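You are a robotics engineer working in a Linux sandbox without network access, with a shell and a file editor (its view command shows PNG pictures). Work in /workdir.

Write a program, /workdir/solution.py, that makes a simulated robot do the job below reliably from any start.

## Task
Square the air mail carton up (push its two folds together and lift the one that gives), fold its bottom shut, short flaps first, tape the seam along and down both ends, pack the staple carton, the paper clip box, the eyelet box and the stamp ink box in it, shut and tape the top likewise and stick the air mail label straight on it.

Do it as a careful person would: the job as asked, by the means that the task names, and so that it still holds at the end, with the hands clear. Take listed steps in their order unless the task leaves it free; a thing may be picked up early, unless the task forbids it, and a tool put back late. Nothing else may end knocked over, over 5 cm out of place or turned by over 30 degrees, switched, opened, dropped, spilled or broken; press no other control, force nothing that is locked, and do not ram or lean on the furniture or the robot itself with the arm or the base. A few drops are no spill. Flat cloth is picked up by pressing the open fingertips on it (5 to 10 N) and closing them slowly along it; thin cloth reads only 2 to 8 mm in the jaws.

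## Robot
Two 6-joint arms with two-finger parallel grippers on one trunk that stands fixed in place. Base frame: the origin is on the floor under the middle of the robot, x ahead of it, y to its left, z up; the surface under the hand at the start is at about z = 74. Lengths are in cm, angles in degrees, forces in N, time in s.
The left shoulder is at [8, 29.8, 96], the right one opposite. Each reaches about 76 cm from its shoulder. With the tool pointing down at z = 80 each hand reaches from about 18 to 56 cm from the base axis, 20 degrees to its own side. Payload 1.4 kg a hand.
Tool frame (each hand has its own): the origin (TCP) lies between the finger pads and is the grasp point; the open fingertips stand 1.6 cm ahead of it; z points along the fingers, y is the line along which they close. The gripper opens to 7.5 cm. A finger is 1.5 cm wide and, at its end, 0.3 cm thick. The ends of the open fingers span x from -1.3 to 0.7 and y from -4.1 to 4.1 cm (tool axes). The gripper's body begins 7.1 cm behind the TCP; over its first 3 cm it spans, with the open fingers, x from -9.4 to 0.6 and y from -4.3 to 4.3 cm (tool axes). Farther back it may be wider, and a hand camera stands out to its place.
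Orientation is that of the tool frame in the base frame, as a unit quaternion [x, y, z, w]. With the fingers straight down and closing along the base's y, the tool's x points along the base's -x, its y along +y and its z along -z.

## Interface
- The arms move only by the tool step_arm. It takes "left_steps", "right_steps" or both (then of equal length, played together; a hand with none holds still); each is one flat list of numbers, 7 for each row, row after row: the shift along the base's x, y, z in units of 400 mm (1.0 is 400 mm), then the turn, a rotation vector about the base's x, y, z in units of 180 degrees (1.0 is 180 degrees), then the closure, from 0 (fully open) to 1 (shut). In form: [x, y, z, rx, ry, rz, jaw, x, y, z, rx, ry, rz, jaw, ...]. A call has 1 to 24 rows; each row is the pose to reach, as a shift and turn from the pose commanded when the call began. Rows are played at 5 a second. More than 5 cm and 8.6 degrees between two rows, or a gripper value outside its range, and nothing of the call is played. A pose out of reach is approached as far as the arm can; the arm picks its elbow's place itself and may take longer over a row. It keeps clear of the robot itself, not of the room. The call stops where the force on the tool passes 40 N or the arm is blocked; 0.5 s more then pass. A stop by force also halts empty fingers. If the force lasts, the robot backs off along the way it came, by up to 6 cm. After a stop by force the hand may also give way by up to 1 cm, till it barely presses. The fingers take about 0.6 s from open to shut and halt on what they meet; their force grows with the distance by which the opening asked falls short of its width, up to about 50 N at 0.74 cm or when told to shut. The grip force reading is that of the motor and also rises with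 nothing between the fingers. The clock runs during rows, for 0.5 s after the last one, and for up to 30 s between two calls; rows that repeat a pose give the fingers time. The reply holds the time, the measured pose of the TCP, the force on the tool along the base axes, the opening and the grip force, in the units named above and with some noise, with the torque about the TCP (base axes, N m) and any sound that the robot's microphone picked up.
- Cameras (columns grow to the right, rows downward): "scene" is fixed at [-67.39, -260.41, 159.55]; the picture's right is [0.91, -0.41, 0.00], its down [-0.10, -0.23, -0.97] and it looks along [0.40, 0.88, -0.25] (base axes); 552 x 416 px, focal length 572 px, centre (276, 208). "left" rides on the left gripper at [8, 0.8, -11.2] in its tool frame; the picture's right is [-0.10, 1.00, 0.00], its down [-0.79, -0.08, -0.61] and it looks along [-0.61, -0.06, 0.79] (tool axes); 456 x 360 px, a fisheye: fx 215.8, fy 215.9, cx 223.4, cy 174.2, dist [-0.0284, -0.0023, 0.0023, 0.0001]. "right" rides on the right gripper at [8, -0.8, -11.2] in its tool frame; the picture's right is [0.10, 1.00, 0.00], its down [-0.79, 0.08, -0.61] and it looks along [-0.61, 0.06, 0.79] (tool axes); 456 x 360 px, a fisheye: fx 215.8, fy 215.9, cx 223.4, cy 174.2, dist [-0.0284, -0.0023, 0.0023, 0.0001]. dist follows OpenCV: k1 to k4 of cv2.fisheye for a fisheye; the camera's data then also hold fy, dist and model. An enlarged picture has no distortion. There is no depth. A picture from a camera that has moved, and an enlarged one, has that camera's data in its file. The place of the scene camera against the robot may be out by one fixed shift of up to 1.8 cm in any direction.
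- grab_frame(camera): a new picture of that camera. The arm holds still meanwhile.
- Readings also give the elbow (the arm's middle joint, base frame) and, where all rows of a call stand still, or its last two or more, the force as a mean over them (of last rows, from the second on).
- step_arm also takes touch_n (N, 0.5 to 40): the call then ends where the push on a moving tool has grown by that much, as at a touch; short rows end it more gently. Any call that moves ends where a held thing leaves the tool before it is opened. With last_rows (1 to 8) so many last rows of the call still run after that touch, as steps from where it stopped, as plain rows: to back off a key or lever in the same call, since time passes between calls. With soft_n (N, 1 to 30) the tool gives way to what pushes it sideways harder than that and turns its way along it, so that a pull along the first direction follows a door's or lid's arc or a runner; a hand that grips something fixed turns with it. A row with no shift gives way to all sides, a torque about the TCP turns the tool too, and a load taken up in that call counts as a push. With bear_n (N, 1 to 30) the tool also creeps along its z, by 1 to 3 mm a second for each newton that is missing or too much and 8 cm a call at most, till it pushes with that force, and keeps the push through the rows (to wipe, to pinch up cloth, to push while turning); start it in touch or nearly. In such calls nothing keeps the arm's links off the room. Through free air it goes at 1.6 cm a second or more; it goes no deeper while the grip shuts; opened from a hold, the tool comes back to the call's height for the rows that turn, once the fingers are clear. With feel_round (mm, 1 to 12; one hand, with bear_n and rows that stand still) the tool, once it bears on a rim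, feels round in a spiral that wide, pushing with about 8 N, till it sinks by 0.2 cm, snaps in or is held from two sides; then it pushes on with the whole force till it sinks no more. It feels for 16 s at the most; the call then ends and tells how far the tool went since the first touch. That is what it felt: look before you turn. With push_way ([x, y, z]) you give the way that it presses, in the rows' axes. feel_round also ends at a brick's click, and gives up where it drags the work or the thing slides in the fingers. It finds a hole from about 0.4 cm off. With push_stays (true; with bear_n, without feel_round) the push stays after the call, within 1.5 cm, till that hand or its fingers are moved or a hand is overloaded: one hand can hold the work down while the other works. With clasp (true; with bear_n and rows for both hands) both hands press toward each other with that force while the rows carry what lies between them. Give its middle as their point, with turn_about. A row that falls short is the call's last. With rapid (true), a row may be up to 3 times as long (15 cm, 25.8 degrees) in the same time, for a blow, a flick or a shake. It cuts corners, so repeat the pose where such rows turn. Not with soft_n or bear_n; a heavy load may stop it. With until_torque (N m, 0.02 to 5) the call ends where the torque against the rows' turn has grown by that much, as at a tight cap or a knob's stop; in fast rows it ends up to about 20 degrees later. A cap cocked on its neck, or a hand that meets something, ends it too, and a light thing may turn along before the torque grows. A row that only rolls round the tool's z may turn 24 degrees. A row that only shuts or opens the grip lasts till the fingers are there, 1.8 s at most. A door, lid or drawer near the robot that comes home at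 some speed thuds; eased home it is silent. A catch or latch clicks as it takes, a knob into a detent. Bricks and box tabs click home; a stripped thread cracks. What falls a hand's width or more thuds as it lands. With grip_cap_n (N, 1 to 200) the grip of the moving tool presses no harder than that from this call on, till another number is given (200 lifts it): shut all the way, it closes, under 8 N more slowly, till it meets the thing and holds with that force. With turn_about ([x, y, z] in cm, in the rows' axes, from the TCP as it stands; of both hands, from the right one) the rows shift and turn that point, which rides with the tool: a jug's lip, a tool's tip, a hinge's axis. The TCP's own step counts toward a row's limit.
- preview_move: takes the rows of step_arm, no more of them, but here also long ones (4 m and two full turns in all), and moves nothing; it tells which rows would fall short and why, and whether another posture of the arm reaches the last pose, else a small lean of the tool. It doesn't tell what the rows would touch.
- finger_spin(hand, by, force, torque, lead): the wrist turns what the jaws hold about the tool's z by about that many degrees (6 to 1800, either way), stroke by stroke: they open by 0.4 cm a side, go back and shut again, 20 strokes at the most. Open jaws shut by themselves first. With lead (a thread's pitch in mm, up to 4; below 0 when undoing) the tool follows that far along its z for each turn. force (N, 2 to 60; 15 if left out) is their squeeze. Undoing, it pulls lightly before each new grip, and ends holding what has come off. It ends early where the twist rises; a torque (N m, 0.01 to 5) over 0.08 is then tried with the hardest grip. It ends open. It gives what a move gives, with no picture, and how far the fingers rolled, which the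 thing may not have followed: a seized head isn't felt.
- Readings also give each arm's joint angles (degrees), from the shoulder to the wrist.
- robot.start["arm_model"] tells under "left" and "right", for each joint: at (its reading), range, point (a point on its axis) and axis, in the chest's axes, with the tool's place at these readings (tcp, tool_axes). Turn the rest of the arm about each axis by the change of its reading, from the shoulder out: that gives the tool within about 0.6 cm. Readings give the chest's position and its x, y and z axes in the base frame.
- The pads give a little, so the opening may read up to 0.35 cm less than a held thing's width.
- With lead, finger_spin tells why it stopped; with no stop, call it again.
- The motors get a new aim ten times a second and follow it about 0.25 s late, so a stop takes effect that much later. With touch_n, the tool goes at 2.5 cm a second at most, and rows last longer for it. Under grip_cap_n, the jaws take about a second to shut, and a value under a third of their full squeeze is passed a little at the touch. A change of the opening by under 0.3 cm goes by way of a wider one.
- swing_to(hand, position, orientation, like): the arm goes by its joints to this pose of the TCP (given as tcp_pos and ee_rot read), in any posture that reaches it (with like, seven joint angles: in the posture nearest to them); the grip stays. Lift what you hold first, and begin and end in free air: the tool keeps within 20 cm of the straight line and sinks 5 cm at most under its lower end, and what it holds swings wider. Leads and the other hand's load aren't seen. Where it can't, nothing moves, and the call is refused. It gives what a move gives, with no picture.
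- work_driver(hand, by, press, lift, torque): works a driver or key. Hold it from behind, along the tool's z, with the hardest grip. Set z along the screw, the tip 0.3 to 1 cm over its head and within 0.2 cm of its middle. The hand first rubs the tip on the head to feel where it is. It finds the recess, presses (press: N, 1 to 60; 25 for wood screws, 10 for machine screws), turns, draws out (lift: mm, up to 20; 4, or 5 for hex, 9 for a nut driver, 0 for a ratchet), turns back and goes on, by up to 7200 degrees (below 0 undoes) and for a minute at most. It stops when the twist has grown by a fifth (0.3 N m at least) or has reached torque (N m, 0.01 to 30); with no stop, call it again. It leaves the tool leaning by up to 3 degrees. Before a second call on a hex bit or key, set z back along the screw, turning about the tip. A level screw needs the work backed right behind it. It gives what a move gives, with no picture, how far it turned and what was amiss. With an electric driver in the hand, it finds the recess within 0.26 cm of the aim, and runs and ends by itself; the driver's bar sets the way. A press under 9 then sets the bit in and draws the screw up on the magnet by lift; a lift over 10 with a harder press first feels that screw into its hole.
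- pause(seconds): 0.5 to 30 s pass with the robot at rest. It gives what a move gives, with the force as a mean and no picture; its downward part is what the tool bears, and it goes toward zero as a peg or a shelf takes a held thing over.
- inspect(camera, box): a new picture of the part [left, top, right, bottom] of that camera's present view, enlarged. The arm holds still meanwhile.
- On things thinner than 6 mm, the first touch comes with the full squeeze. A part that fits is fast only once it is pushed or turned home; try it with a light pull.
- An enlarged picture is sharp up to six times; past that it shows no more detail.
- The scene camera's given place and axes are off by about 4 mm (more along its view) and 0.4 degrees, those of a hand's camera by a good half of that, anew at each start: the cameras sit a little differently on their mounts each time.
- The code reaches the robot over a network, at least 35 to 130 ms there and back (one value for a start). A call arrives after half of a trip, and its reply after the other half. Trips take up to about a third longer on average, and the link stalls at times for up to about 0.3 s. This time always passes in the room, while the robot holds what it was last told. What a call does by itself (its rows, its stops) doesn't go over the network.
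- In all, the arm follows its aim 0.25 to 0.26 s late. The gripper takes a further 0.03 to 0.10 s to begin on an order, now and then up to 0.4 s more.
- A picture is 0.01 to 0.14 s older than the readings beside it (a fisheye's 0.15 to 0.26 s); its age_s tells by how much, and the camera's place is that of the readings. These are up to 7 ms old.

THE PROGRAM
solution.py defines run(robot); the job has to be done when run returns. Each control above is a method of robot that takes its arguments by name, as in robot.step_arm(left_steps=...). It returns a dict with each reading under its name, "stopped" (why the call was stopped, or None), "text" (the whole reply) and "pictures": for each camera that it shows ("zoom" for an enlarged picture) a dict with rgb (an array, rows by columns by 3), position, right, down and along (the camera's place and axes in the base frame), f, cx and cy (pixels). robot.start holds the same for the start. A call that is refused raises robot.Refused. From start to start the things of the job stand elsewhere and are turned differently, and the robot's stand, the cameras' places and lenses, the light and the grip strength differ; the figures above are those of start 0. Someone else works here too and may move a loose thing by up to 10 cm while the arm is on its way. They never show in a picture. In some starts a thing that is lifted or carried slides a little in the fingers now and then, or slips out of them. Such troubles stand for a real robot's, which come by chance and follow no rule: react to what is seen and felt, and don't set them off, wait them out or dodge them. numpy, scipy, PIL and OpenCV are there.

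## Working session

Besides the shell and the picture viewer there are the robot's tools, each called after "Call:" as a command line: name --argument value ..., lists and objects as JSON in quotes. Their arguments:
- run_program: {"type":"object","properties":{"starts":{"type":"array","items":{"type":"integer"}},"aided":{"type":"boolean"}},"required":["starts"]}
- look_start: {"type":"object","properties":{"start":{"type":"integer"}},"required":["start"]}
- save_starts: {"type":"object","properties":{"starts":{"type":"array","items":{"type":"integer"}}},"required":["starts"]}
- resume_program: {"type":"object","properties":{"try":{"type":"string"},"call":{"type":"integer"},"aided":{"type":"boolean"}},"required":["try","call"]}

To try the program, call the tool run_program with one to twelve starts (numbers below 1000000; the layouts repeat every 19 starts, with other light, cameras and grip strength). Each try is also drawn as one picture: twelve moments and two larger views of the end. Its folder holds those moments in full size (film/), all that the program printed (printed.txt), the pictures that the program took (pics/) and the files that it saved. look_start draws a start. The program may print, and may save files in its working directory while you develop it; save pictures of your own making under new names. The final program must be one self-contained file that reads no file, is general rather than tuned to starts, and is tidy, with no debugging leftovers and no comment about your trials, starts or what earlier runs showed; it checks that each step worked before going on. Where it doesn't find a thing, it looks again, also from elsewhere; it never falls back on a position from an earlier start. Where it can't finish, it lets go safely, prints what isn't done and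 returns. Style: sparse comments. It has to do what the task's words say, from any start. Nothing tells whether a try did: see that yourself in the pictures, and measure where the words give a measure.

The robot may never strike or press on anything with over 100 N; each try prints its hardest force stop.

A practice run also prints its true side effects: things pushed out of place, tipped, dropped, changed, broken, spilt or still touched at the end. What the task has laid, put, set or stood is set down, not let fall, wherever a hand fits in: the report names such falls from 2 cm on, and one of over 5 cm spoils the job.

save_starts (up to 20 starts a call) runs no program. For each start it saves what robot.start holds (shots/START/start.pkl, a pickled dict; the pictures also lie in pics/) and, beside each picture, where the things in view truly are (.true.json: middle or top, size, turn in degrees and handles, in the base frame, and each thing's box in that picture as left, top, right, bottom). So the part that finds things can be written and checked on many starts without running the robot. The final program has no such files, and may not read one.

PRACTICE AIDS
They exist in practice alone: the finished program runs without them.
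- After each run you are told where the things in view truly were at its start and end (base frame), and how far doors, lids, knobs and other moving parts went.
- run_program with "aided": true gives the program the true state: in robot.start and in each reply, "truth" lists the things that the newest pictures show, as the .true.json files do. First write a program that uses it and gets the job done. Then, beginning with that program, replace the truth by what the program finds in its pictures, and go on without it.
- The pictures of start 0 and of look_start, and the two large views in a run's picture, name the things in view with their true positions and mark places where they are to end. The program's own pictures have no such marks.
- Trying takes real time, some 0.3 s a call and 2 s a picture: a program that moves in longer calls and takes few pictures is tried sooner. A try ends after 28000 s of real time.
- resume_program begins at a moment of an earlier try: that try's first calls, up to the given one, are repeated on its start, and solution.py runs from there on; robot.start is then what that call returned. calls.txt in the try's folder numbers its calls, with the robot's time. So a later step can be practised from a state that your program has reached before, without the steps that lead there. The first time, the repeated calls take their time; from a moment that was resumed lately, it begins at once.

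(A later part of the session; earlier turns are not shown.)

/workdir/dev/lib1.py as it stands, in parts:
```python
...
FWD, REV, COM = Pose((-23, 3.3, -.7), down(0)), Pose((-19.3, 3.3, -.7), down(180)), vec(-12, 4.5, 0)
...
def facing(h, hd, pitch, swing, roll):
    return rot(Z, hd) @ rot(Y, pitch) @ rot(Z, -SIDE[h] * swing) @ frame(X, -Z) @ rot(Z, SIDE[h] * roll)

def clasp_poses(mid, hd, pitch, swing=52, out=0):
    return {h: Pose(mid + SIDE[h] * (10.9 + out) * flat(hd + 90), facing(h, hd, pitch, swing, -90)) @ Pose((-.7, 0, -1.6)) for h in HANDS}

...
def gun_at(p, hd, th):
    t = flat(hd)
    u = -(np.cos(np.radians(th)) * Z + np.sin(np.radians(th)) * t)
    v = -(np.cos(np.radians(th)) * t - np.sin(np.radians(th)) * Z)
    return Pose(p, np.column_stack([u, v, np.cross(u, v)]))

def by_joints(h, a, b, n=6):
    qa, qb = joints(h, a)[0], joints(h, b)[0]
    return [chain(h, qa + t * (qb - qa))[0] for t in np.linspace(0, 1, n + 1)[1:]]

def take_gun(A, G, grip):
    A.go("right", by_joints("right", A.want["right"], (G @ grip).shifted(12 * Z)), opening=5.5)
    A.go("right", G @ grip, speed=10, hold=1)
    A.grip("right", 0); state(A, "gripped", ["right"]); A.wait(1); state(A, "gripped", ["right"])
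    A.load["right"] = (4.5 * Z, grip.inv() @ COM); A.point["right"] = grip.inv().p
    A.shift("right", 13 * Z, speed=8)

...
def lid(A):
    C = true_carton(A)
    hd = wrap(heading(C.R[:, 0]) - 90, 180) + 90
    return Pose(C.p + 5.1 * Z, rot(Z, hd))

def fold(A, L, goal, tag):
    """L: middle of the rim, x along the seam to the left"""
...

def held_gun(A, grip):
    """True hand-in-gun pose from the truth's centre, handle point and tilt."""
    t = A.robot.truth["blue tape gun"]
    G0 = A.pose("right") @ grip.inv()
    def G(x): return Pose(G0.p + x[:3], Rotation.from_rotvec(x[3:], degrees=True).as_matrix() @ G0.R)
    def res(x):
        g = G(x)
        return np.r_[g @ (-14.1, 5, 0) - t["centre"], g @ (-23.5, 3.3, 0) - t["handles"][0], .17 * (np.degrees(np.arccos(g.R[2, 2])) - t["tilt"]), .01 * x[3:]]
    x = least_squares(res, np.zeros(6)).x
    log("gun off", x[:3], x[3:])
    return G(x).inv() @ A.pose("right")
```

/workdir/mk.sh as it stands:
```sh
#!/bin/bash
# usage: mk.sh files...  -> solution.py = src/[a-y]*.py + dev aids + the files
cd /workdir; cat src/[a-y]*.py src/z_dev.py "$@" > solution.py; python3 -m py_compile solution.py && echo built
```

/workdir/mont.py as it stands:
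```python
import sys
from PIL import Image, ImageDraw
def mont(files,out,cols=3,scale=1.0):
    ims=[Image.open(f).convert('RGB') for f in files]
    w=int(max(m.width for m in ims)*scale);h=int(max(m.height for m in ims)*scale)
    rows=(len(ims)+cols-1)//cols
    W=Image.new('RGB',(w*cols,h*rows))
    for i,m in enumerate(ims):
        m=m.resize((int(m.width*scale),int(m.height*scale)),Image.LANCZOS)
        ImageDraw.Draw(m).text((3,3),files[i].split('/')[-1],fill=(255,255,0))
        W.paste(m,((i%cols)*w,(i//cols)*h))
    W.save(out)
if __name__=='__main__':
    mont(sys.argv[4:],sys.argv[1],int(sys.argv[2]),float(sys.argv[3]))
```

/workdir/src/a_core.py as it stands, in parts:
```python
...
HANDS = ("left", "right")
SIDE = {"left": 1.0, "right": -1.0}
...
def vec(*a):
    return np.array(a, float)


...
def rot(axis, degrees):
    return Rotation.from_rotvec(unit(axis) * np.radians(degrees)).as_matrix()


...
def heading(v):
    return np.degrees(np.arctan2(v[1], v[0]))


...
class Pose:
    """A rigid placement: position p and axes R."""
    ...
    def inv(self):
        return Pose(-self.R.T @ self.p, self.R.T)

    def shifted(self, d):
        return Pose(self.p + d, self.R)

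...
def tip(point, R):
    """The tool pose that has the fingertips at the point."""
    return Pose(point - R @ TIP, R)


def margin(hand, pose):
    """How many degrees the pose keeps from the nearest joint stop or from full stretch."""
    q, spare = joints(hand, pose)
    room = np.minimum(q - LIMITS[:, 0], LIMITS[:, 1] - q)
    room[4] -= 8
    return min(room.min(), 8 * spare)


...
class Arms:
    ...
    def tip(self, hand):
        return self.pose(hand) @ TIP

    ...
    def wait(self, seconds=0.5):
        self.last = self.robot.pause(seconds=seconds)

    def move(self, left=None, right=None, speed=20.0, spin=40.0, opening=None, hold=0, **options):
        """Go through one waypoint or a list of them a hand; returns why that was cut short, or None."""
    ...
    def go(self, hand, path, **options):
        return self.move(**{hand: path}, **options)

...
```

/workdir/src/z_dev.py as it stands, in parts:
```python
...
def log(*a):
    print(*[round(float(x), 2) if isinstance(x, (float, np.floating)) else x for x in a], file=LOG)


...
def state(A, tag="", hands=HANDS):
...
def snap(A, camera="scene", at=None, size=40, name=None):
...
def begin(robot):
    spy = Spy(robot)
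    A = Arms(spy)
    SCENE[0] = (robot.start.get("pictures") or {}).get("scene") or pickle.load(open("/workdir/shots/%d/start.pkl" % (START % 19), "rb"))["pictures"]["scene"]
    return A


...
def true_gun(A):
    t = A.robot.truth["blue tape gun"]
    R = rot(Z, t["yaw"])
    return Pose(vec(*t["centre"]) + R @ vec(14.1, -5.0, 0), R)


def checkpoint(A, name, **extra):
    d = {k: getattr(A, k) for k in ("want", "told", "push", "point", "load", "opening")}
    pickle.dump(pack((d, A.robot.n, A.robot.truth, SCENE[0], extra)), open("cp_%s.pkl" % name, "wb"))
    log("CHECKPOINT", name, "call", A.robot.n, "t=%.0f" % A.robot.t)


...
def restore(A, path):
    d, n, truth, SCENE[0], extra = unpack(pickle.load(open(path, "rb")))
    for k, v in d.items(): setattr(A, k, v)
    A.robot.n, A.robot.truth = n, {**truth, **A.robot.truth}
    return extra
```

```bash
cd /workdir && ls runs/002_start4 runs/002_start4/pics runs/003_start4 runs/003_start4/pics runs/011_start80 runs/010_start80 && cat runs/002_start4/printed.txt | head -30; cat dev/e1.py | head -60
```

```text
runs/002_start4:
calls.txt
film
film.png
pics
printed.txt
solution.py

runs/002_start4/pics:
000_left.json
000_left.png
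000_right.json
000_right.png
000_scene.json
000_scene.png
001_zoom.json
001_zoom.png
002_zoom.json
002_zoom.png
003_zoom.json
003_zoom.png
004_zoom.json
004_zoom.png
005_zoom.json
005_zoom.png
006_zoom.json
006_zoom.png
007_zoom.json
007_zoom.png
008_zoom.json
008_zoom.png
009_zoom.json
009_zoom.png
010_zoom.json
010_zoom.png

runs/003_start4:
calls.txt
film
film.png
pics
printed.txt
solution.py

runs/003_start4/pics:
000_left.json
000_left.png
000_right.json
000_right.png
000_scene.json
000_scene.png
005_right.json
005_right.png
007_zoom.json
007_zoom.png

runs/010_start80:
calls.txt
cp_over.pkl
film
film.png
log.txt
pics
printed.txt
s_018_lift2.png
s_020_over.png
s_024_press.png
s_028_run.png
s_030_th20.png
s_032_th38.png
s_034_th52.png
s_036_th66.png
s_038_away.png
solution.py

runs/011_start80:
calls.txt
film
film.png
log.txt
pics
printed.txt
s_027_run.png
s_029_up.png
s_034_run.png
s_036_up.png
s_041_run.png
s_043_up.png
s_048_run.png
s_050_up.png
solution.py
[{'name': 'staple carton', 'centre': [28.8, 49.4, 75.5], 'size': [7.5, 4.5, 3.0], 'yaw': -51.0, 'tilt': 0, 'foot_top_z': [74.0, 77.0]}, {'name': 'air mail carton inside', 'top': [35.5, 17.0, 81.3], 'size': [19.8, 12.8], 'yaw': -90.0}, {'name': 'paper clip box', 'centre': [38.0, 52.9, 75.2], 'size': [7.0, 5.0, 2.4], 'yaw': 113.0, 'tilt': 0, 'foot_top_z': [74.0, 76.4]}, {'name': 'eyelet box', 'centre': [51.8, 34.5, 75.4], 'size': [5.5, 4.0, 2.8], 'yaw': 41.0, 'tilt': 0, 'foot_top_z': [74.0, 76.8]}, {'name': 'stamp ink box', 'centre': [52.1, 46.6, 75.7], 'size': [8.5, 3.4, 3.4], 'yaw': -137.0, 'tilt': 0, 'foot_top_z': [74.0, 77.4]}, {'name': 'air mail label', 'centre': [53.5, -35.0, 81.5], 'size': [7.6, 11.4, 0.0], 'yaw': -90.0, 'tilt': 0, 'foot_top_z': [81.4, 81.6]}, {'name': 'air mail carton back bottom flap', 'centre':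 [31.4, 3.0, 75.1], 'handles': [[28.6, -0.4, 75.1]], 'moves': 'turns', 'axis': [0.0, -1.0, 0.0], 'pivot': [34.9, 3.0, 75.1], 'now': 0.0, 'shut_open': [90.0, 0.0]}, {'name': 'air mail carton right bottom flap', 'centre': [31.8, -0.5, 74.4], 'handles': [[29.0, 1.7, 74.3]], 'moves': 'turns', 'axis': [0.0, 1.0, -0.03], 'pivot': [35.3, -0.5, 74.4], 'now': -0.0, 'shut_open': [90.0, 0.0]}, {'name': 'air mail carton back wall', 'centre': [40.0, 3.0, 75.1], 'moves': 'turns', 'axis': [-1.0, 0.0, 0.0], 'pivot': [40.0, -7.5, 74.9], 'now': 178.0, 'shut_open': [90.0, 0.0]}, {'name': 'air mail carton front bottom flap', 'centre': [31.4, 17.0, 74.2], 'handles': [[28.6, 20.4, 74.2]], 'moves': 'turns', 'axis': [0.0, 1.0, 0.0], 'pivot': [34.9, 17.0, 74.2], 'now': 0.0, 'shut_open': [90.0, 0.0]}, {'name': 'air mail carton right wall', 'centre': [40.0, -0.5, 74.4], 'moves': 'turns', 'axis': [-1.0, 0.0, 0.0], 'pivot': [40.0, 6.5, 74.3], 'now': 2.0, 'shut_open': [90.0, 0.0]}, {'name': 'air mail carton left bottom flap', 'centre': [31.8, 20.5, 74.8], 'handles': [[29.0, 18.3, 74.9]], 'moves': 'turns', 'axis': [0.0, -1.0, 0.03], 'pivot': [35.3, 20.5, 74.8], 'now': 0.0, 'shut_open': [90.0, 0.0]}, {'name': 'air mail carton left wall', 'centre': [40.0, 20.5, 74.8], 'moves': 'turns', 'axis': [-1.0, 0.0, 0.0], 'pivot': [40.0, 13.5, 74.9], 'now': 2.0, 'shut_open': [90.0, 0.0]}, {'name': 'air mail carton back top flap', 'centre': [48.6, 3.0, 75.1], 'handles': [[51.4, 3.0, 75.1]], 'moves': 'turns', 'axis': [0.0, 1.0, 0.0], 'pivot': [45.1, 3.0, 75.1], 'now': 0.0, 'shut_open': [90.0, 0.0]}, {'name': 'air mail carton front top flap', 'centre': [48.6, 17.0, 74.2], 'handles': [[51.4, 17.0, 74.2]], 'moves': 'turns', 'axis': [0.0, -1.0, 0.0], 'pivot': [45.1, 17.0, 74.2], 'now': 0.0, 'shut_open': [90.0, 0.0]}, {'name':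 'air mail carton left top flap', 'centre': [48.2, 20.5, 74.8], 'handles': [[51.0, 20.5, 74.8]], 'moves': 'turns', 'axis': [0.0, 1.0, -0.03], 'pivot': [44.7, 20.5, 74.8], 'now': 0.0, 'shut_open': [90.0, 0.0]}]
2.19 times; it has an f, cx and cy of its own dict_keys(['zoom']) (416, 552, 3)
6.90 times; it has an f, cx and cy of its own dict_keys(['zoom']) (416, 552, 3)
5.94 times; it has an f, cx and cy of its own dict_keys(['zoom']) (416, 552, 3)
5.52 times; it has an f, cx and cy of its own dict_keys(['zoom']) (416, 552, 3)
4.09 times; it has an f, cx and cy of its own dict_keys(['zoom']) (416, 552, 3)
2.21 times; it has an f, cx and cy of its own dict_keys(['zoom']) (416, 552, 3)
3.18 times; it has an f, cx and cy of its own dict_keys(['zoom']) (416, 552, 3)
2.76 times; it has an f, cx and cy of its own dict_keys(['zoom']) (416, 552, 3)
2.68 times; it has an f, cx and cy of its own dict_keys(['zoom']) (416, 552, 3)
4.62 times; it has an f, cx and cy of its own dict_keys(['zoom']) (416, 552, 3)
['Refused', '__class__', '__delattr__', '__dict__', '__dir__', '__doc__', '__eq__', '__firstlineno__', '__format__', '__ge__', '__getattr__', '__getattribute__', '__getstate__', '__gt__', '__hash__', '__init__', '__init_subclass__', '__le__', '__lt__', '__module__', '__ne__', '__new__', '__reduce__', '__reduce_ex__', '__repr__', '__setattr__', '__sizeof__', '__static_attributes__', '__str__', '__subclasshook__', '__weakref__', '_answer', '_n', 'start']
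def run(robot):
    A = begin(robot)
    g = vec(39.9,-21.6,76.9)
    def view(campos, target, yaw, name, half=70):
        # put the camera's "clear" ray (25 deg above axis) on the target
        d = unit(target - campos)
        lean = np.degrees(np.arctan2(np.hypot(d[0], d[1]), -d[2]))
        R = down(yaw, lean - 15)
        P = Pose(campos - R @ vec(8, -.8, -11.2), R)
        log(name, margin("right", P), P.p)
        A.move(right=P, hold=1); state(A, name)
        pic = snap(A, "right", name=name)
        r = A.robot.inspect(camera="right", box=[223-half*4//3, 92-half, 223+half*4//3, 92+half])["pictures"]["zoom"]
        cv2.imwrite("s_%03d_%sz.png" % (A.robot.n, name), r["rgb"][:, :, ::-1])
        pickle.dump((r, A.robot.truth), open("v_%s.pkl" % name, "wb"))
    if START == 4:
        view(vec(39,-21,112), g, 0, "top", 90)
        view(vec(48,-18,99), vec(51,-18,77), 0, "head", 70)
        view(vec(34,-22,99), vec(36,-22,77), 0, "mid", 70)
        view(vec(48,-36,98), vec(51,-18,77), 80, "fromright", 60)
        A.move(right=Pose((40,-15,100), down()))
        view(vec(40,-2,98), vec(50,-18,77), -55, "fromleft", 60)
    else:
        for i in range(6):
            A.move(right=A.aim["right"].shifted(-5*Y), speed=2); state(A)
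```

```bash
cd /workdir && ls runs/007_start4 runs/007_start23 runs/008_start4 runs/009_start99 runs/009_start4 | grep -v "^$" | tr '\n' ' '; for d in runs/*; do ls $d/*head*.png $d/*poster*.png 2>/dev/null; done
```

```text
runs/007_start23: calls.txt film film.png log.txt pics printed.txt rec.pkl s_018_F11.png s_027_pushed.png solution.py runs/007_start4: calls.txt film film.png log.txt pics printed.txt rec.pkl s_018_F11.png s_027_pushed.png solution.py runs/008_start4: calls.txt film film.png log.txt pics printed.txt rec.pkl s_024_pushed.png solution.py runs/009_start4: calls.txt film film.png log.txt pics printed.txt rec.pkl s_014_pre.png s_020_a35.png solution.py runs/009_start99: film film.png log.txt pics printed.txt solution.py runs/004_start4/s_005_head.png
runs/004_start4/s_006_headz.png
```

```bash
cd /workdir && ls runs/004_start4 && python3 mont.py pics/m.png 2 1.3 runs/004_start4/s_*topz.png runs/004_start4/s_006_headz.png runs/004_start4/s_*fromrightz.png runs/004_start4/s_*fromleftz.png
```

```text
calls.txt
film
film.png
log.txt
pics
printed.txt
s_002_top.png
s_003_topz.png
s_005_head.png
s_006_headz.png
s_008_mid.png
s_009_midz.png
s_011_fromright.png
s_012_fromrightz.png
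s_015_fromleft.png
s_016_fromleftz.png
solution.py
v_fromleft.pkl
v_fromright.pkl
v_head.pkl
v_mid.pkl
v_top.pkl
```

View /workdir/pics/m.png

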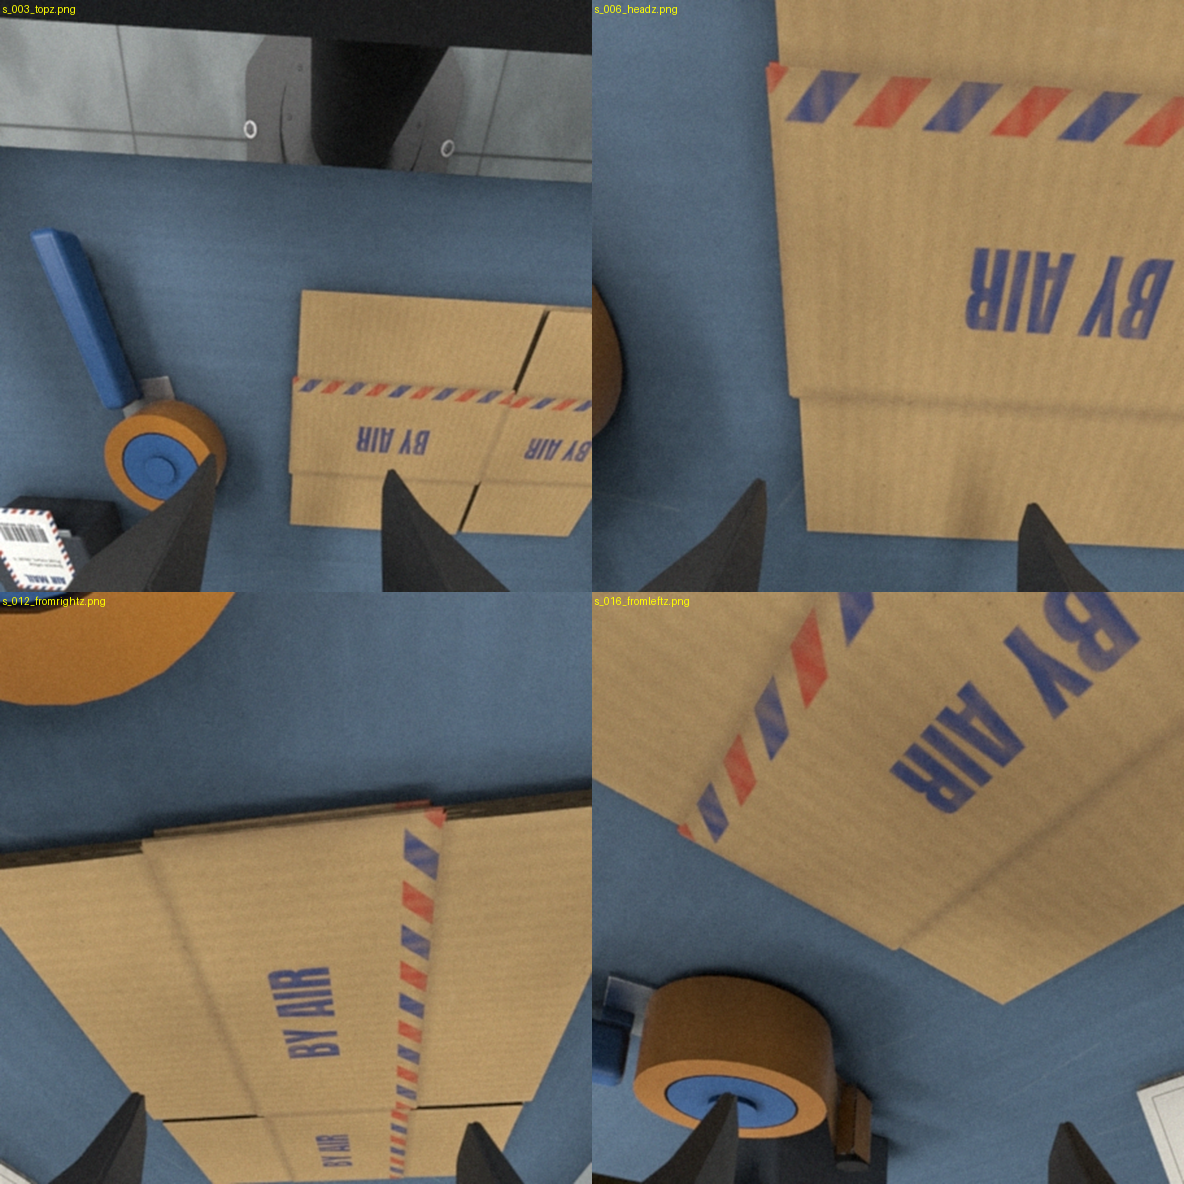

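```bash
cd /workdir && ls runs/005_start4 runs/005_start23 runs/005_start42 runs/006_start4 runs/006_start42 | tr '\n' ' '
```

```text
runs/005_start23: calls.txt film film.png log.txt pics printed.txt s_007_down.png s_010_touch.png s_012_a10.png s_014_a25.png s_016_a50.png s_018_a90.png s_021_rel0.png s_024_rel3.png s_027_rel6.png solution.py  runs/005_start4: calls.txt film film.png log.txt pics printed.txt solution.py  runs/005_start42: calls.txt film film.png g0_-45.pkl g0_-90.pkl g0_0.pkl g1_-45.pkl g1_-90.pkl g1_0.pkl log.txt pics printed.txt s_002_g0_0.png s_004_g0_-45.png s_006_g0_-90.png s_008_g1_0.png s_010_g1_-45.png s_012_g1_-90.png s_013_shut.png solution.py  runs/006_start4: calls.txt film film.png log.txt pics printed.txt s_003_topz.png s_005_midz.png s_007_fromrightz.png s_010_fromleftz.png s_012_fromleftlowz.png solution.py v_fromleft.pkl v_fromleftlow.pkl v_fromright.pkl v_mid.pkl v_top.pkl  runs/006_start42: calls.txt film film.png log.txt pics printed.txt s_011_down.png s_020_pushed.png s_022_a50.png s_024_a70.png s_026_a90.png s_029_rel0.png s_032_rel4.png s_035_rel8.png solution.py 
```

```bash
cd /workdir && python3 mont.py pics/m.png 2 1.4 runs/006_start4/s_003_topz.png runs/006_start4/s_007_fromrightz.png runs/006_start4/s_010_fromleftz.png runs/006_start4/s_012_fromleftlowz.png; python3 mont.py pics/m2.png 2 1.2 runs/002_start4/pics/00[2345]_zoom.png
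```

```text
(no output)
```

View /workdir/pics/m.png

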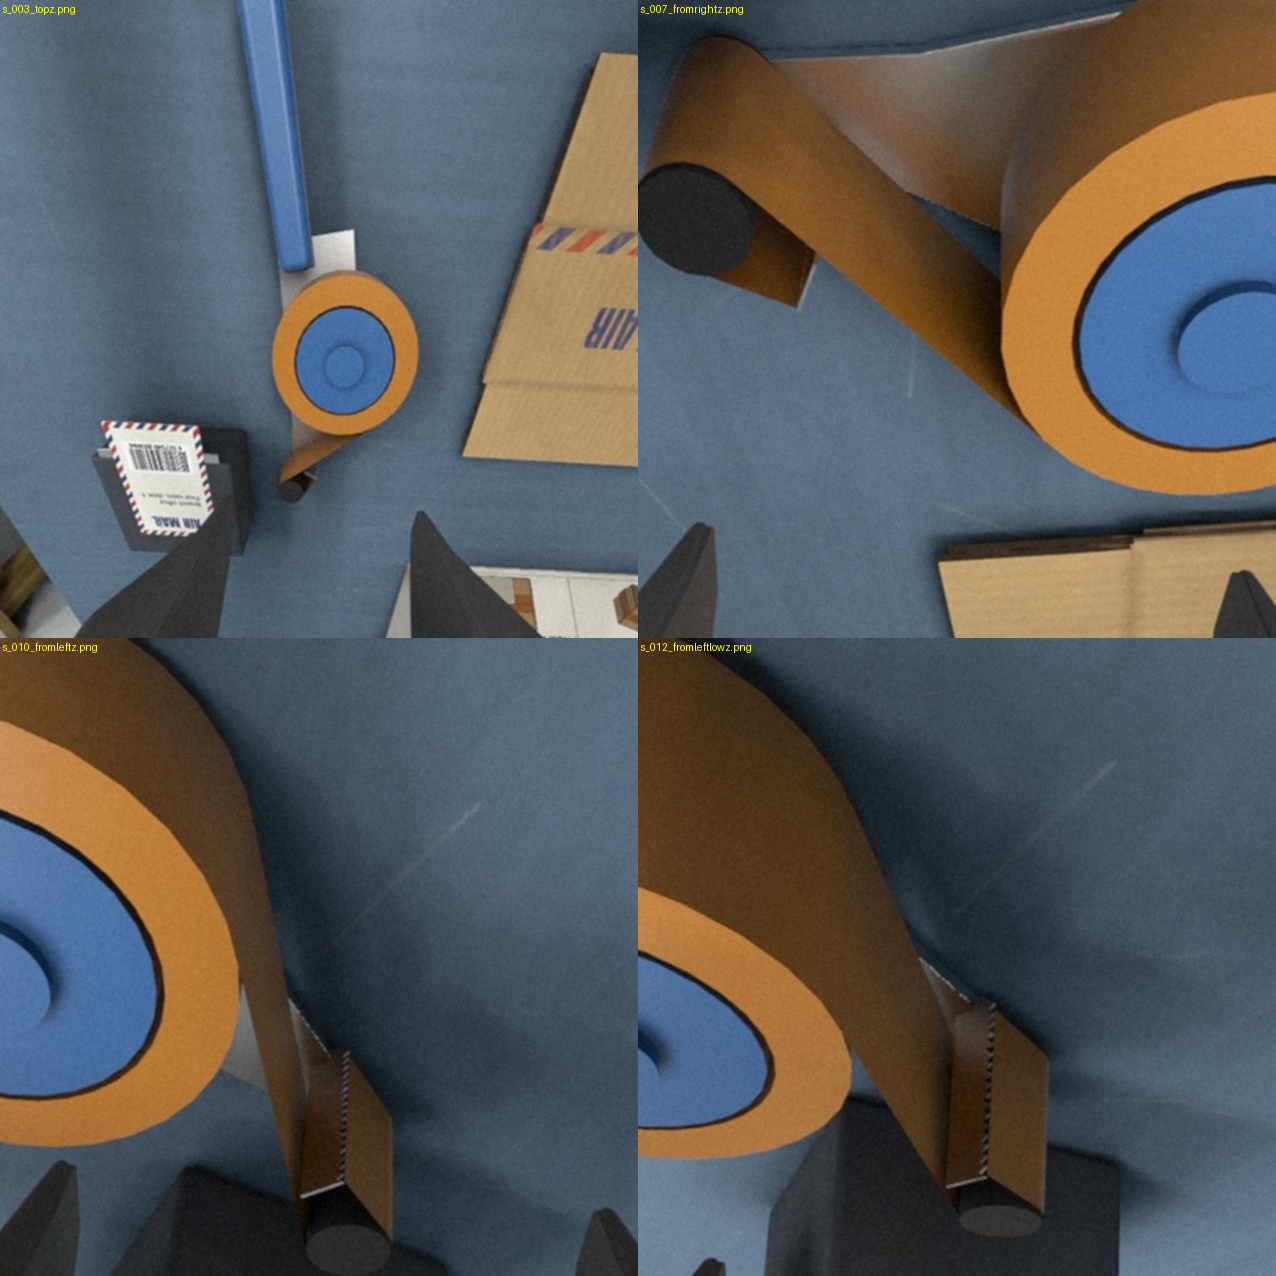

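View /workdir/pics/m2.png

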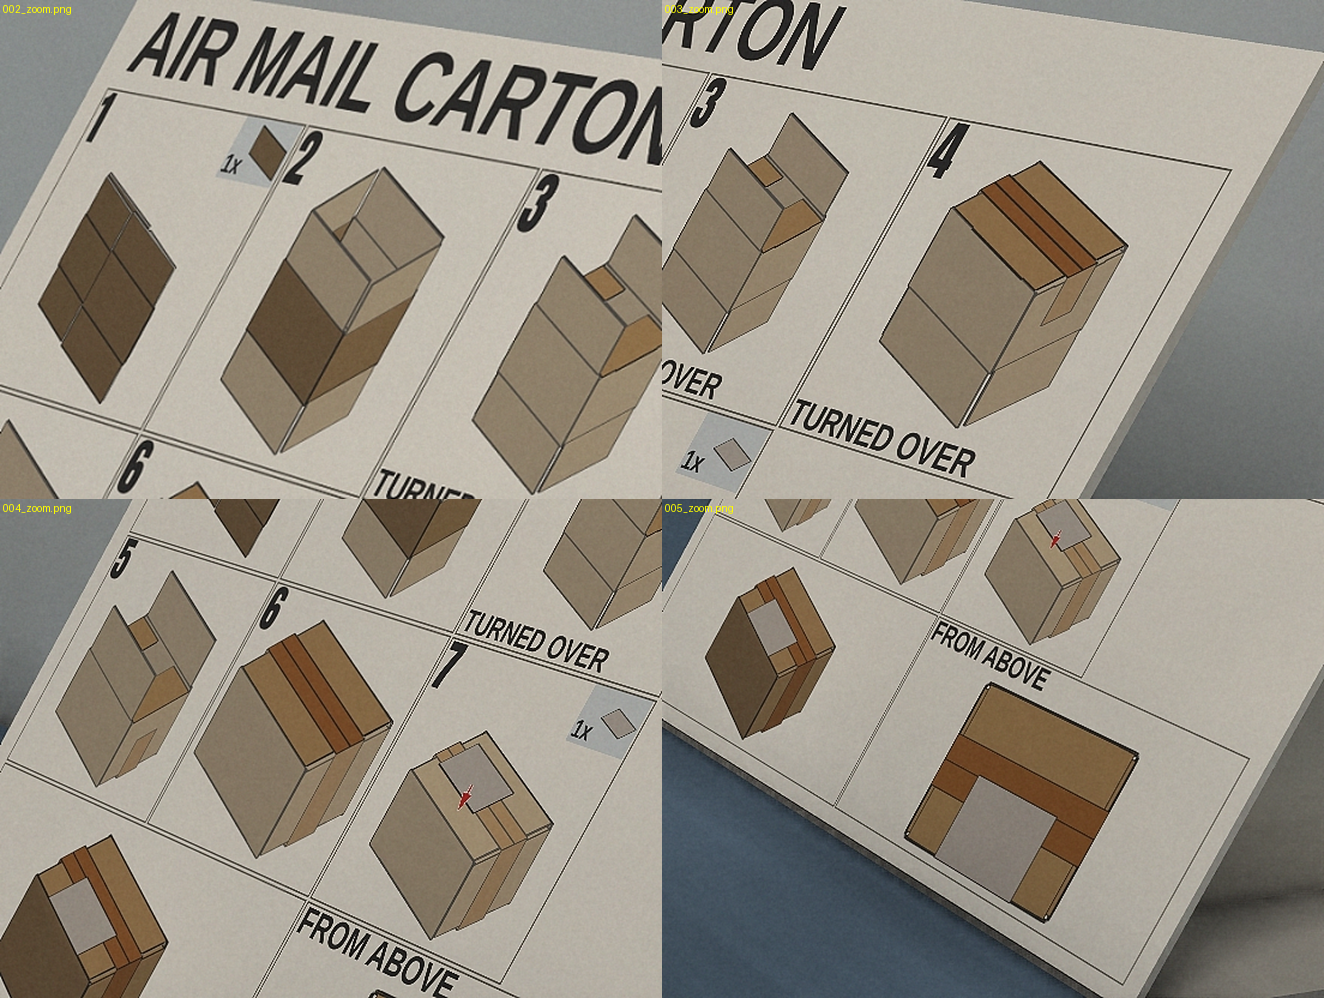

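```bash
cd /workdir && sed -n '/^def fold/,/^def run/p' runs/019_start42/solution.py | head -60; cat > /tmp/t1.py <<'EOF'
exec(open('/workdir/src/a_core.py').read()); exec(open('/workdir/dev/lib1.py').read())
np.set_printoptions(precision=1, suppress=True, linewidth=200)
for y in (-4,0):
  for hd in (0,15,30,45):
    print(y,hd,[[round(margin(h, clasp_poses(vec(42,y,86.1),hd,p)[h])) for h in HANDS] for p in (60,75,90,105,120)])
for x,y in ((42,-4),(42,0),(46,-4),(38,-4)):
  for hd in (100,110,120,135,150):
    L=Pose((x,y,91.2),rot(Z,hd))
    print(x,y,hd,[round(margin("right", gun_at(L@(a,0,b),hd,th)@REV)) for a,b,th in ((-15,-6,-3),(-12,1.5,0),(0,1.5,20),(12,1.5,45),(12.3,-5,45),(12.3,-5,60),(12.3,-5,70))])
EOF
python3 /tmp/t1.py
```

```text
def fold(A, L, tag):
    """L: middle of the rim, x along the seam to the left"""
    hd = heading(L.R[:, 0]) - 90
    t, n = L.R[:, 0], L.R[:, 1]
    R = {h: facing(h, hd, 78, 42, 90) for h in HANDS}
    def on(h, hinge, inward, a, force, r=5.3):
        c, s = np.cos(np.radians(a)), np.sin(np.radians(a))
        normal = c * inward - s * Z
        return tip(hinge + r * (c * Z + s * inward) - .5 * normal, R[h]), force * normal
    def short(h, a, force=0): return on(h, L.p - .4 * Z + SIDE[h] * 10.7 * t, -SIDE[h] * t, a, force)
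    log("margins", [[round(margin(h, short(h, a)[0])) for h in HANDS] for a in (-25, 45, 130)])
    A.move(**{h: by_joints(h, A.want[h], short(h, -25)[0].shifted(SIDE[h] * 4 * t)) + [short(h, -25)] for h in HANDS}, opening=0)
    A.move(**{h: [short(h, a, 3) for a in (0, 20, 45, 65, 90)] for h in HANDS}, speed=6)
    R = {h: facing(h, hd, 88, 24, 90) for h in HANDS}
    for deep, wait in ((146, 12), (155, 5)):
        A.move(**{h: [short(h, a, 3) for a in np.linspace(90, deep, 4)] for h in HANDS}, speed=6, hold=1); state(A, "short %d" % deep)
        A.wait(wait)
        A.move(**{h: [short(h, 120), short(h, 90), short(h, 55)] for h in HANDS}, speed=10); state(A, "back")
        if min(A.robot.truth[n + " bottom flap"]["now"] for n in HANDS) > 88: break
    R = {h: facing(h, hd, 84, 50, 90) for h in HANDS}
    A.move(**{h: short(h, 60)[0].shifted(9.5 * Z) for h in HANDS}, speed=10); snap(A, at=L.p, size=50, name=tag + "short_free"); state(A, "free")
    L = lid(A); t, n = L.R[:, 0], L.R[:, 1]; log(L.p, heading(t))
    def long(h, a, force=0): return on(h, L.p + SIDE[h] * (7.2 * n + .3 * t) + .6 * Z, -SIDE[h] * n, a, force, 6.0)
    log("margins", [[round(margin(h, long(h, a)[0])) for h in HANDS] for a in (-25, 45, 90)])
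    A.move(**{h: [long(h, -30)[0].shifted(6 * Z), long(h, -30)] for h in HANDS}, speed=12)
    for arc in (((-5, 3), (8, 7), (20, 9)), ((35, 9),), ((50, 9),), ((70, 8),), ((92, 7),)):
        A.move(**{h: [long(h, a, f) for a, f in arc] for h in HANDS}, speed=5, hold=1); state(A, "long %d" % arc[-1][0])
    snap(A, at=L.p, size=50, name=tag + "long")
    if min(A.robot.truth[n + " bottom flap"]["now"] for n in ("front", "back")) < 60: raise Failed
    L = lid(A); t, n = L.R[:, 0], L.R[:, 1]; log(L.p, heading(t))
    A.go("left", (tip(L @ (3, 0, .3), R["left"]), -6 * Z), opening=3.6, speed=3)
    A.go("left", (tip(L @ (7, 0, .3), R["left"]), -6 * Z), speed=4)
    A.go("left", (tip(L @ (7, 0, .3), R["left"]), -10 * Z), speed=4); state(A, "across")
    A.go("right", [A.want["right"], A.want["right"].shifted(5 * Z - 5 * t), A.want["right"].shifted(6 * Z - 16 * t)]); snap(A, at=L.p, size=50, name=tag + "held"); state(A, "held")
    snap(A, "left", name=tag + "held_left")
def run(robot):
-4 0 [[16, 26], [14, 27], [14, 28], [14, 29], [16, 11]]
-4 15 [[-4, 22], [-9, 27], [-13, 18], [-15, 0], [-15, -19]]
-4 30 [[-22, 18], [-30, 1], [-37, -24], [-44, -31], [-50, -44]]
-4 45 [[-41, -29], [-51, -44], [-60, -60], [-56, -77], [-46, -93]]
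0 0 [[24, 24], [24, 24], [24, 24], [24, 24], [19, 19]]
0 15 [[3, 23], [-1, 26], [-3, 25], [-3, 5], [-2, -15]]
0 30 [[-16, 22], [-23, 8], [-29, -20], [-34, -29], [-38, -45]]
0 45 [[-36, -28], [-46, -44], [-54, -62], [-62, -80], [-53, -97]]
42 -4 100 [25, 40, 35, 18, 18, 15, 14]
42 -4 110 [32, 44, 47, 25, 25, 22, 20]
42 -4 120 [41, 50, 49, 32, 32, 28, 27]
42 -4 135 [36, 41, 45, 45, 33, 25, 19]
42 -4 150 [23, 26, 45, 34, 24, 17, 7]
42 0 100 [27, 42, 31, 16, 16, 8, -8]
42 0 110 [34, 46, 43, 24, 23, 21, 20]
42 0 120 [41, 52, 55, 31, 31, 28, 26]
42 0 135 [42, 48, 50, 44, 36, 30, 25]
42 0 150 [28, 32, 49, 41, 32, 20, 12]
46 -4 100 [33, 46, 40, 22, 22, 19, 15]
46 -4 110 [41, 51, 53, 29, 29, 26, 25]
46 -4 120 [43, 58, 54, 38, 37, 33, 31]
46 -4 135 [36, 41, 51, 50, 34, 26, 20]
46 -4 150 [23, 26, 48, 36, 27, 18, 8]
38 -4 100 [19, 35, 29, 13, 13, 11, 11]
38 -4 110 [25, 38, 41, 20, 20, 17, 16]
38 -4 120 [33, 43, 44, 27, 27, 23, 22]
38 -4 135 [37, 42, 40, 39, 33, 25, 19]
38 -4 150 [23, 27, 40, 33, 24, 18, 8]
```

```bash
cd /workdir && cat > /tmp/t1.py <<'EOF'
exec(open('/workdir/src/a_core.py').read()); exec(open('/workdir/dev/lib1.py').read())
np.set_printoptions(precision=1, suppress=True, linewidth=200)
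def on(h, L, hinge, inward, a, force, r, swing, pitch=86, dh=0):
    c, s = np.cos(np.radians(a)), np.sin(np.radians(a))
    normal = c * (L.R @ inward) - s * Z
    return tip(L @ (hinge + r * (c * Z + s * inward)) - .5 * normal, facing(h, heading(L.R[:, 0]) - 90+dh, pitch, swing, 90))
for x,y in ((42,-4),(42,0),(46,-4),(46,0)):
  for hd in (90,100,110,120):
    L=Pose((x,y,91.2),rot(Z,hd))
    s=[[round(margin(h,on(h, L, vec(SIDE[h] * 10.7, 0, -.4), -SIDE[h] * X, a, 0, 5.3, sw, p))) for h in HANDS] for a,sw,p in ((-25,42,78),(45,42,78),(146,24,88))]
    l=[[round(margin(h,on(h, L, vec(0, SIDE[h] * 7.2, .6), -SIDE[h] * Y, a, 0, 6.0, 50, 84))) for h in HANDS] for a in (-25,45,90)]
    hold=[round(margin("left",tip(L@(d,0,1),facing("left",hd-90,91,42,90)))) for d in (3,7)]
    print(x,y,hd,s,l,hold)
EOF
python3 /tmp/t1.py
```

```text
42 -4 90 [[45, 36], [49, 43], [41, 41]] [[49, 32], [45, 36], [44, 37]] [45, 43]
42 -4 100 [[52, 21], [57, 34], [47, 34]] [[60, 8], [53, 32], [52, 33]] [50, 48]
42 -4 110 [[54, 8], [63, 20], [52, 27]] [[64, -17], [63, 15], [61, 27]] [57, 55]
42 -4 120 [[49, -8], [60, 6], [55, 18]] [[67, -40], [69, -6], [64, 10]] [65, 62]
42 0 90 [[42, 42], [46, 46], [42, 42]] [[46, 27], [42, 39], [41, 40]] [43, 40]
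42 0 100 [[48, 30], [53, 40], [48, 35]] [[56, 2], [50, 34], [48, 34]] [48, 45]
42 0 110 [[51, 15], [58, 26], [53, 27]] [[57, -23], [59, 19], [57, 31]] [54, 52]
42 0 120 [[46, -4], [55, 10], [56, 18]] [[60, -48], [63, -5], [58, 13]] [61, 57]
46 -4 90 [[44, 35], [48, 43], [35, 36]] [[46, 4], [43, 36], [42, 36]] [38, 37]
46 -4 100 [[50, 20], [55, 30], [42, 28]] [[56, -21], [51, 23], [49, 32]] [49, 47]
46 -4 110 [[59, 2], [63, 15], [47, 19]] [[67, -46], [60, 1], [58, 18]] [55, 53]
46 -4 120 [[56, -24], [68, -5], [51, 9]] [[73, -69], [70, -19], [68, -4]] [62, 61]
46 0 90 [[40, 40], [45, 45], [36, 36]] [[43, -8], [40, 38], [39, 38]] [37, 34]
46 0 100 [[47, 25], [52, 35], [43, 28]] [[53, -27], [48, 26], [46, 33]] [46, 44]
46 0 110 [[55, 7], [60, 19], [49, 18]] [[63, -52], [56, -2], [55, 22]] [52, 50]
46 0 120 [[53, -20], [63, -2], [53, 6]] [[66, -76], [66, -25], [64, -3]] [59, 58]
```

```bash
cd /workdir && python3 - <<'EOF'
import re
s=open('dev/lib1.py').read()
a=s.index('def fold(');b=s.index('def held_gun')
new='''def fold(A, L, tag):
    """L: middle of the rim, x along the seam to the left"""
    def on(h, L, hinge, inward, a, force, r, swing, pitch):
        c, s = np.cos(np.radians(a)), np.sin(np.radians(a))
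        normal = c * (L.R @ inward) - s * Z
        return tip(L @ (hinge + r * (c * Z + s * inward)) - .5 * normal, facing(h, heading(L.R[:, 0]) - 90, pitch, swing, 90)), force * normal
    def short(h, a, force=0, swing=24): return on(h, L, vec(SIDE[h] * 10.7, 0, -.4), -SIDE[h] * X, a, force, 5.3, swing, 78 if swing > 30 else 88)
    def long(h, a, force=0): return on(h, L, vec(SIDE[h] * .3, -SIDE[h] * 7.2, .6), SIDE[h] * Y, a, force, 5.8, 50, 84)
    A.move(**{h: by_joints(h, A.want[h], short(h, -25, 0, 42)[0].shifted(SIDE[h] * 4 * L.R[:, 0])) + [short(h, -25, 0, 42)] for h in HANDS}, opening=0)
    A.move(**{h: [short(h, a, 3, 42) for a in (0, 20, 45, 65, 90)] + [short(h, a, 3) for a in (105, 125, 146)] for h in HANDS}, speed=7); state(A, "short")
    A.wait(12)
    A.move(**{h: [short(h, 120), short(h, 90), short(h, 55), short(h, 60, 0, 50)[0].shifted(9.5 * Z)] for h in HANDS}, speed=10)
    snap(A, at=L.p, size=50); state(A, "free")
    L = lid(A); log(L.p, heading(L.R[:, 0]))
    log([[round(margin(h, long(h, a)[0])) for h in HANDS] for a in (-30, 0, 45, 90)])
    A.move(**{h: [long(h, -30)[0].shifted(6 * Z), long(h, -30)] for h in HANDS}, speed=12)
    for arc in (((-5, 3), (8, 7), (20, 9)), ((35, 9),), ((50, 9),), ((70, 8),), ((92, 7),)):
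        A.move(**{h: [long(h, *k) for k in arc] for h in HANDS}, speed=5, hold=1); state(A, "long %d" % arc[-1][0])
    snap(A, at=L.p, size=50, name=tag + "long")
    if min(A.robot.truth[n + " bottom flap"]["now"] for n in ("front", "back")) < 60: raise Failed
    L = lid(A); t = L.R[:, 0]; log(L.p, heading(t))
    R = facing("left", heading(t) - 90, 90, 42, 90)
    A.go("left", (tip(L @ (3, 0, .8), R), -6 * Z), opening=3.4, speed=3)
    A.go("left", (tip(L @ (7, 0, .8), R), -6 * Z), speed=4)
    A.go("left", (tip(L @ (7, 0, .8), R), -11 * Z), speed=4); state(A, "across")
    A.go("right", [A.want["right"], A.want["right"].shifted(5 * Z - 5 * t), A.want["right"].shifted(6 * Z - 16 * t)]); snap(A, at=L.p, size=50, name=tag + "held"); state(A, "held")

'''
open('dev/lib1.py','w').write(s[:a]+new+s[b:])
EOF
cat > dev/e10.py <<'EOF'
def run(robot):
    A = begin(robot)
    restore(A, "/workdir/runs/012_start42/cp_stood.pkl")
    fold(A, lid(A), "b")
    checkpoint(A, "folded")
    log(A.robot.truth["blue tape gun"])
    take_gun(A, true_gun(A), REV)
    L = lid(A); hd = heading(L.R[:, 0]); t = L.R[:, 0]; grip = REV
    def at(a, b, th): return gun_at(L @ (a, 0, b), hd, th) @ grip
    log([round(margin("right", at(*k))) for k in ((-15, -5, -3), (-12, 1.5, 0), (12, 1.5, 45), (12.3, -5, 45))])
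    A.go("right", by_joints("right", A.want["right"], at(-18, 0, 0), 8) + [at(-15.5, -5, 0)], spin=30, speed=14, hold=1); state(A, "over")
    snap(A, at=L.p + 8 * Z, size=60, name="over")
    grip = held_gun(A, grip); A.point["right"] = grip.inv().p
    checkpoint(A, "over", grip=grip)
    N = 5
    A.go("right", (at(-12.2, -5, 0), N * t), speed=3, hold=2); state(A, "wall"); snap(A, at=L @ (-10, 0, 0), size=25, name="wall")
    A.go("right", (at(-12.2, -1, 0), N * t), speed=3, hold=1); state(A, "up"); snap(A, at=L @ (-10, 0, 0), size=25, name="up")
    A.go("right", [(at(-12.2, 1.3, 0), 2 * t), at(-11.2, 2.4, 0), (at(-9.5, 1.7, 0), -N * Z), (at(-4, 1.7, 5), -N * Z)], speed=3, hold=1); state(A, "top")
    snap(A, at=L @ (-10, 0, 0), size=25, name="top"); snap(A, "left", name="top_left")
    log([v for n, v in A.robot.truth.items() if "tape" in n])
    checkpoint(A, "top", grip=grip)
EOF
./mk.sh dev/lib1.py dev/e10.py
```

```text
built
```

Call:
resume_program --try "012_start42" --call 39 --aided true

```text
start 42: the program crashed; ended at 112 s after 13 calls; force stops 1, the hardest at 40 N; side effects: air carton back bottom is still touched; air carton right bottom is still touched; picture: runs/021_start42/film.png
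truly, at the start (base frame, cm): staple carton middle [28.8, 49.4, 75.5], turned -51.0 degrees; air mail carton inside top [35.5, 17.0, 81.3], turned -90.0 degrees; paper clip box middle [38.0, 52.9, 75.2], turned 113.0 degrees; eyelet box middle [51.8, 34.5, 75.4], turned 41.0 degrees; stamp ink box middle [52.1, 46.6, 75.7], turned -137.0 degrees; air mail label middle [53.5, -35.0, 81.5], turned -90.0 degrees; air mail carton back bottom flap middle [31.4, 3.0, 75.1], turned to 0.0 degrees (shut 90.0, open 0.0); air mail carton right bottom flap middle [31.8, -0.5, 74.4], turned to -0.0 degrees (shut 90.0, open 0.0); air mail carton back wall middle [40.0, 3.0, 75.1], turned to 178.0 degrees (shut 90.0, open 0.0); air mail carton left bottom flap middle [31.8, 20.5, 74.8], turned to 0.0 degrees (shut 90.0, open 0.0); air mail carton right wall middle [40.0, -0.5, 74.4], turned to 2.0 degrees (shut 90.0, open 0.0); air mail carton left wall middle [40.0, 20.5, 74.8], turned to 2.0 degrees (shut 90.0, open 0.0); air mail carton front bottom flap middle [31.4, 17.0, 74.2], turned to 0.0 degrees (shut 90.0, open 0.0); air mail carton left top flap middle [48.2, 20.5, 74.8], turned to 0.0 degrees (shut 90.0, open 0.0); air mail carton back top flap middle [48.6, 3.0, 75.1], turned to 0.0 degrees (shut 90.0, open 0.0); blue tape gun middle [39.9, -21.6, 76.9], turned 10.0 degrees
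truly, at the end (base frame, cm): air mail carton middle [27.7, -8.2, 86.1], turned -65.0 degrees; staple carton middle [28.8, 49.4, 75.5], turned -51.0 degrees; air mail carton inside top [34.2, -5.1, 90.6], turned -65.0 degrees; eyelet box middle [51.8, 34.5, 75.4], turned 41.0 degrees; air mail label middle [53.5, -35.0, 81.5], turned -90.0 degrees; air mail carton back wall middle [40.9, -2.6, 86.1], turned to 92.7 degrees (shut 90.0, open 0.0); air mail carton right bottom flap middle [37.5, -11.8, 90.3], turned to 98.0 degrees (shut 90.0, open 0.0); air mail carton back bottom flap middle [40.9, -2.7, 94.8], turned to 1.1 degrees (shut 90.0, open 0.0); air mail carton right wall middle [38.9, -15.1, 86.1], turned to 87.3 degrees (shut 90.0, open 0.0); air mail carton front bottom flap middle [28.8, -7.7, 94.6], turned to 20.0 degrees (shut 90.0, open 0.0); air mail carton back top flap middle [41.0, -2.6, 77.5], turned to -0.6 degrees (shut 90.0, open 0.0); air mail carton left bottom flap middle [31.1, 1.0, 90.4], turned to 96.0 degrees (shut 90.0, open 0.0); air mail carton left wall middle [29.7, 4.2, 86.1], turned to 87.3 degrees (shut 90.0, open 0.0); air mail carton right top flap middle [38.9, -15.1, 77.9], turned to 0.0 degrees (shut 90.0, open 0.0); air mail carton left top flap middle [29.7, 4.2, 77.9], turned to -0.0 degrees (shut 90.0, open 0.0); air mail carton front top flap middle [27.8, -8.2, 77.5], turned to 1.4 degrees (shut 90.0, open 0.0)
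truly, parts that move: air mail carton back bottom flap turns from 90 (shut) to 0 (open) degrees: 0 at the start, 0 to 14 on the way, 1.1 at the end; air mail carton right bottom flap turns from 90 (shut) to 0 (open) degrees: -0 at the start, -0 to 154.5 on the way, 98 at the end; air mail carton back wall turns from 90 (shut) to 0 (open) degrees: 178 at the start, 92.5 to 178 on the way, 92.7 at the end; air mail carton left bottom flap turns from 90 (shut) to 0 (open) degrees: 0 at the start, 0 to 158.3 on the way, 96 at the end; air mail carton right wall turns from 90 (shut) to 0 (open) degrees: 2 at the start, 2 to 87.5 on the way, 87.3 at the end; air mail carton left wall turns from 90 (shut) to 0 (open) degrees: 2 at the start, 2 to 87.5 on the way, 87.3 at the end; air mail carton front bottom flap turns from 90 (shut) to 0 (open) degrees: 0 at the start, 0 to 31.9 on the way, 20 at the end; air mail carton left top flap turns from 90 (shut) to 0 (open) degrees: 0 at the start, 0 to 0 on the way, -0 at the end
Traceback (most recent call last):
  File "solution.py", line 524, in run
    fold(A, lid(A), "b")
    ~~~~^^^^^^^^^^^^^^^^
  File "solution.py", line 502, in fold
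    if min(A.robot.truth[n + " bottom flap"]["now"] for n in ("front", "back")) < 60: raise Failed
                                                                                      ^^^^^^^^^^^^
<run_path>.Failed
```

```bash
cd /workdir && d=$(ls -d runs/* | tail -1) && echo $d && cat $d/log.txt && python3 mont.py pics/m.png 3 0.8 $d/s_*.png
```

```text
runs/021_start42
[42] short | l (42.7 3.1 86.3) e(0.1 -0.3 -0.3) F(0 -3 3) w0.0 | r (43.3 -10.9 86.9) e(0.5 0.3 0.2) F(0 2 2) w0.0  bt=3 lb=158 lw=87 rb=151
[45] free | l (43.0 2.1 102.2) e(0.3 -0.3 -1.2) F(3 -0 1) w0.0 | r (43.0 -10.0 102.7) e(0.3 0.3 -0.6) F(2 1 1) w0.0  lb=103 lw=87 rb=103
[43.  -3.6 91.2] 90.0
[[12, 41], [28, 40], [41, 38], [41, 38]]
   [46 step_arm] STOP stopped in row 9 (left hand): the force on the tool passed its limit at 40 N (the readings are from after the stop); the commanded pose is now the mea
[47] long 20 | l (47.7 -2.6 96.4) e(-1.0 0.7 -1.0) r(1 4 -0) F(8 1 4) w0.0 | r (38.4 -4.7 97.3) e(1.0 -0.7 -0.1) F(-8 -1 0) w0.0  bb=14 fb=32 lb=100 lw=87 rb=99
[48] long 35 | l (42.0 -2.4 93.6) e(-5.1 0.9 -3.1) r(5 12 -2) F(-2 0 -1) w0.0 | r (41.9 -5.2 96.9) e(3.0 -1.2 0.1) r(-3 -6 -4) F(-1 -0 1) w0.0  fb=20 lb=97 lw=87 rb=97
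[49] long 50 | l (40.8 -1.6 91.1) e(-5.0 1.6 -4.7) r(7 15 -1) F(3 -1 1) w0.0 | r (42.2 -5.6 94.5) e(2.1 -1.6 -1.3) r(-5 -4 -4) F(-2 -1 -0) w0.0  fb=20 lb=97 lw=87 rb=97
[50] long 70 | l (41.7 -1.4 89.5) e(-3.0 1.8 -4.6) r(7 11 1) F(3 1 1) w0.0 | r (41.2 -5.7 92.2) e(0.1 -1.7 -1.9) r(-6 1 -3) F(-2 -0 2) w0.0  fb=20 lb=97 lw=87 rb=97
[51] long 92 | l (43.4 -1.5 88.4) e(-1.0 1.7 -3.6) r(5 5 2) F(3 -1 2) w0.0 | r (40.0 -5.3 90.3) e(-1.6 -1.3 -1.7) r(-5 5 -1) F(-1 -1 3) w0.0  fb=20 lb=96 lw=87 rb=98
```

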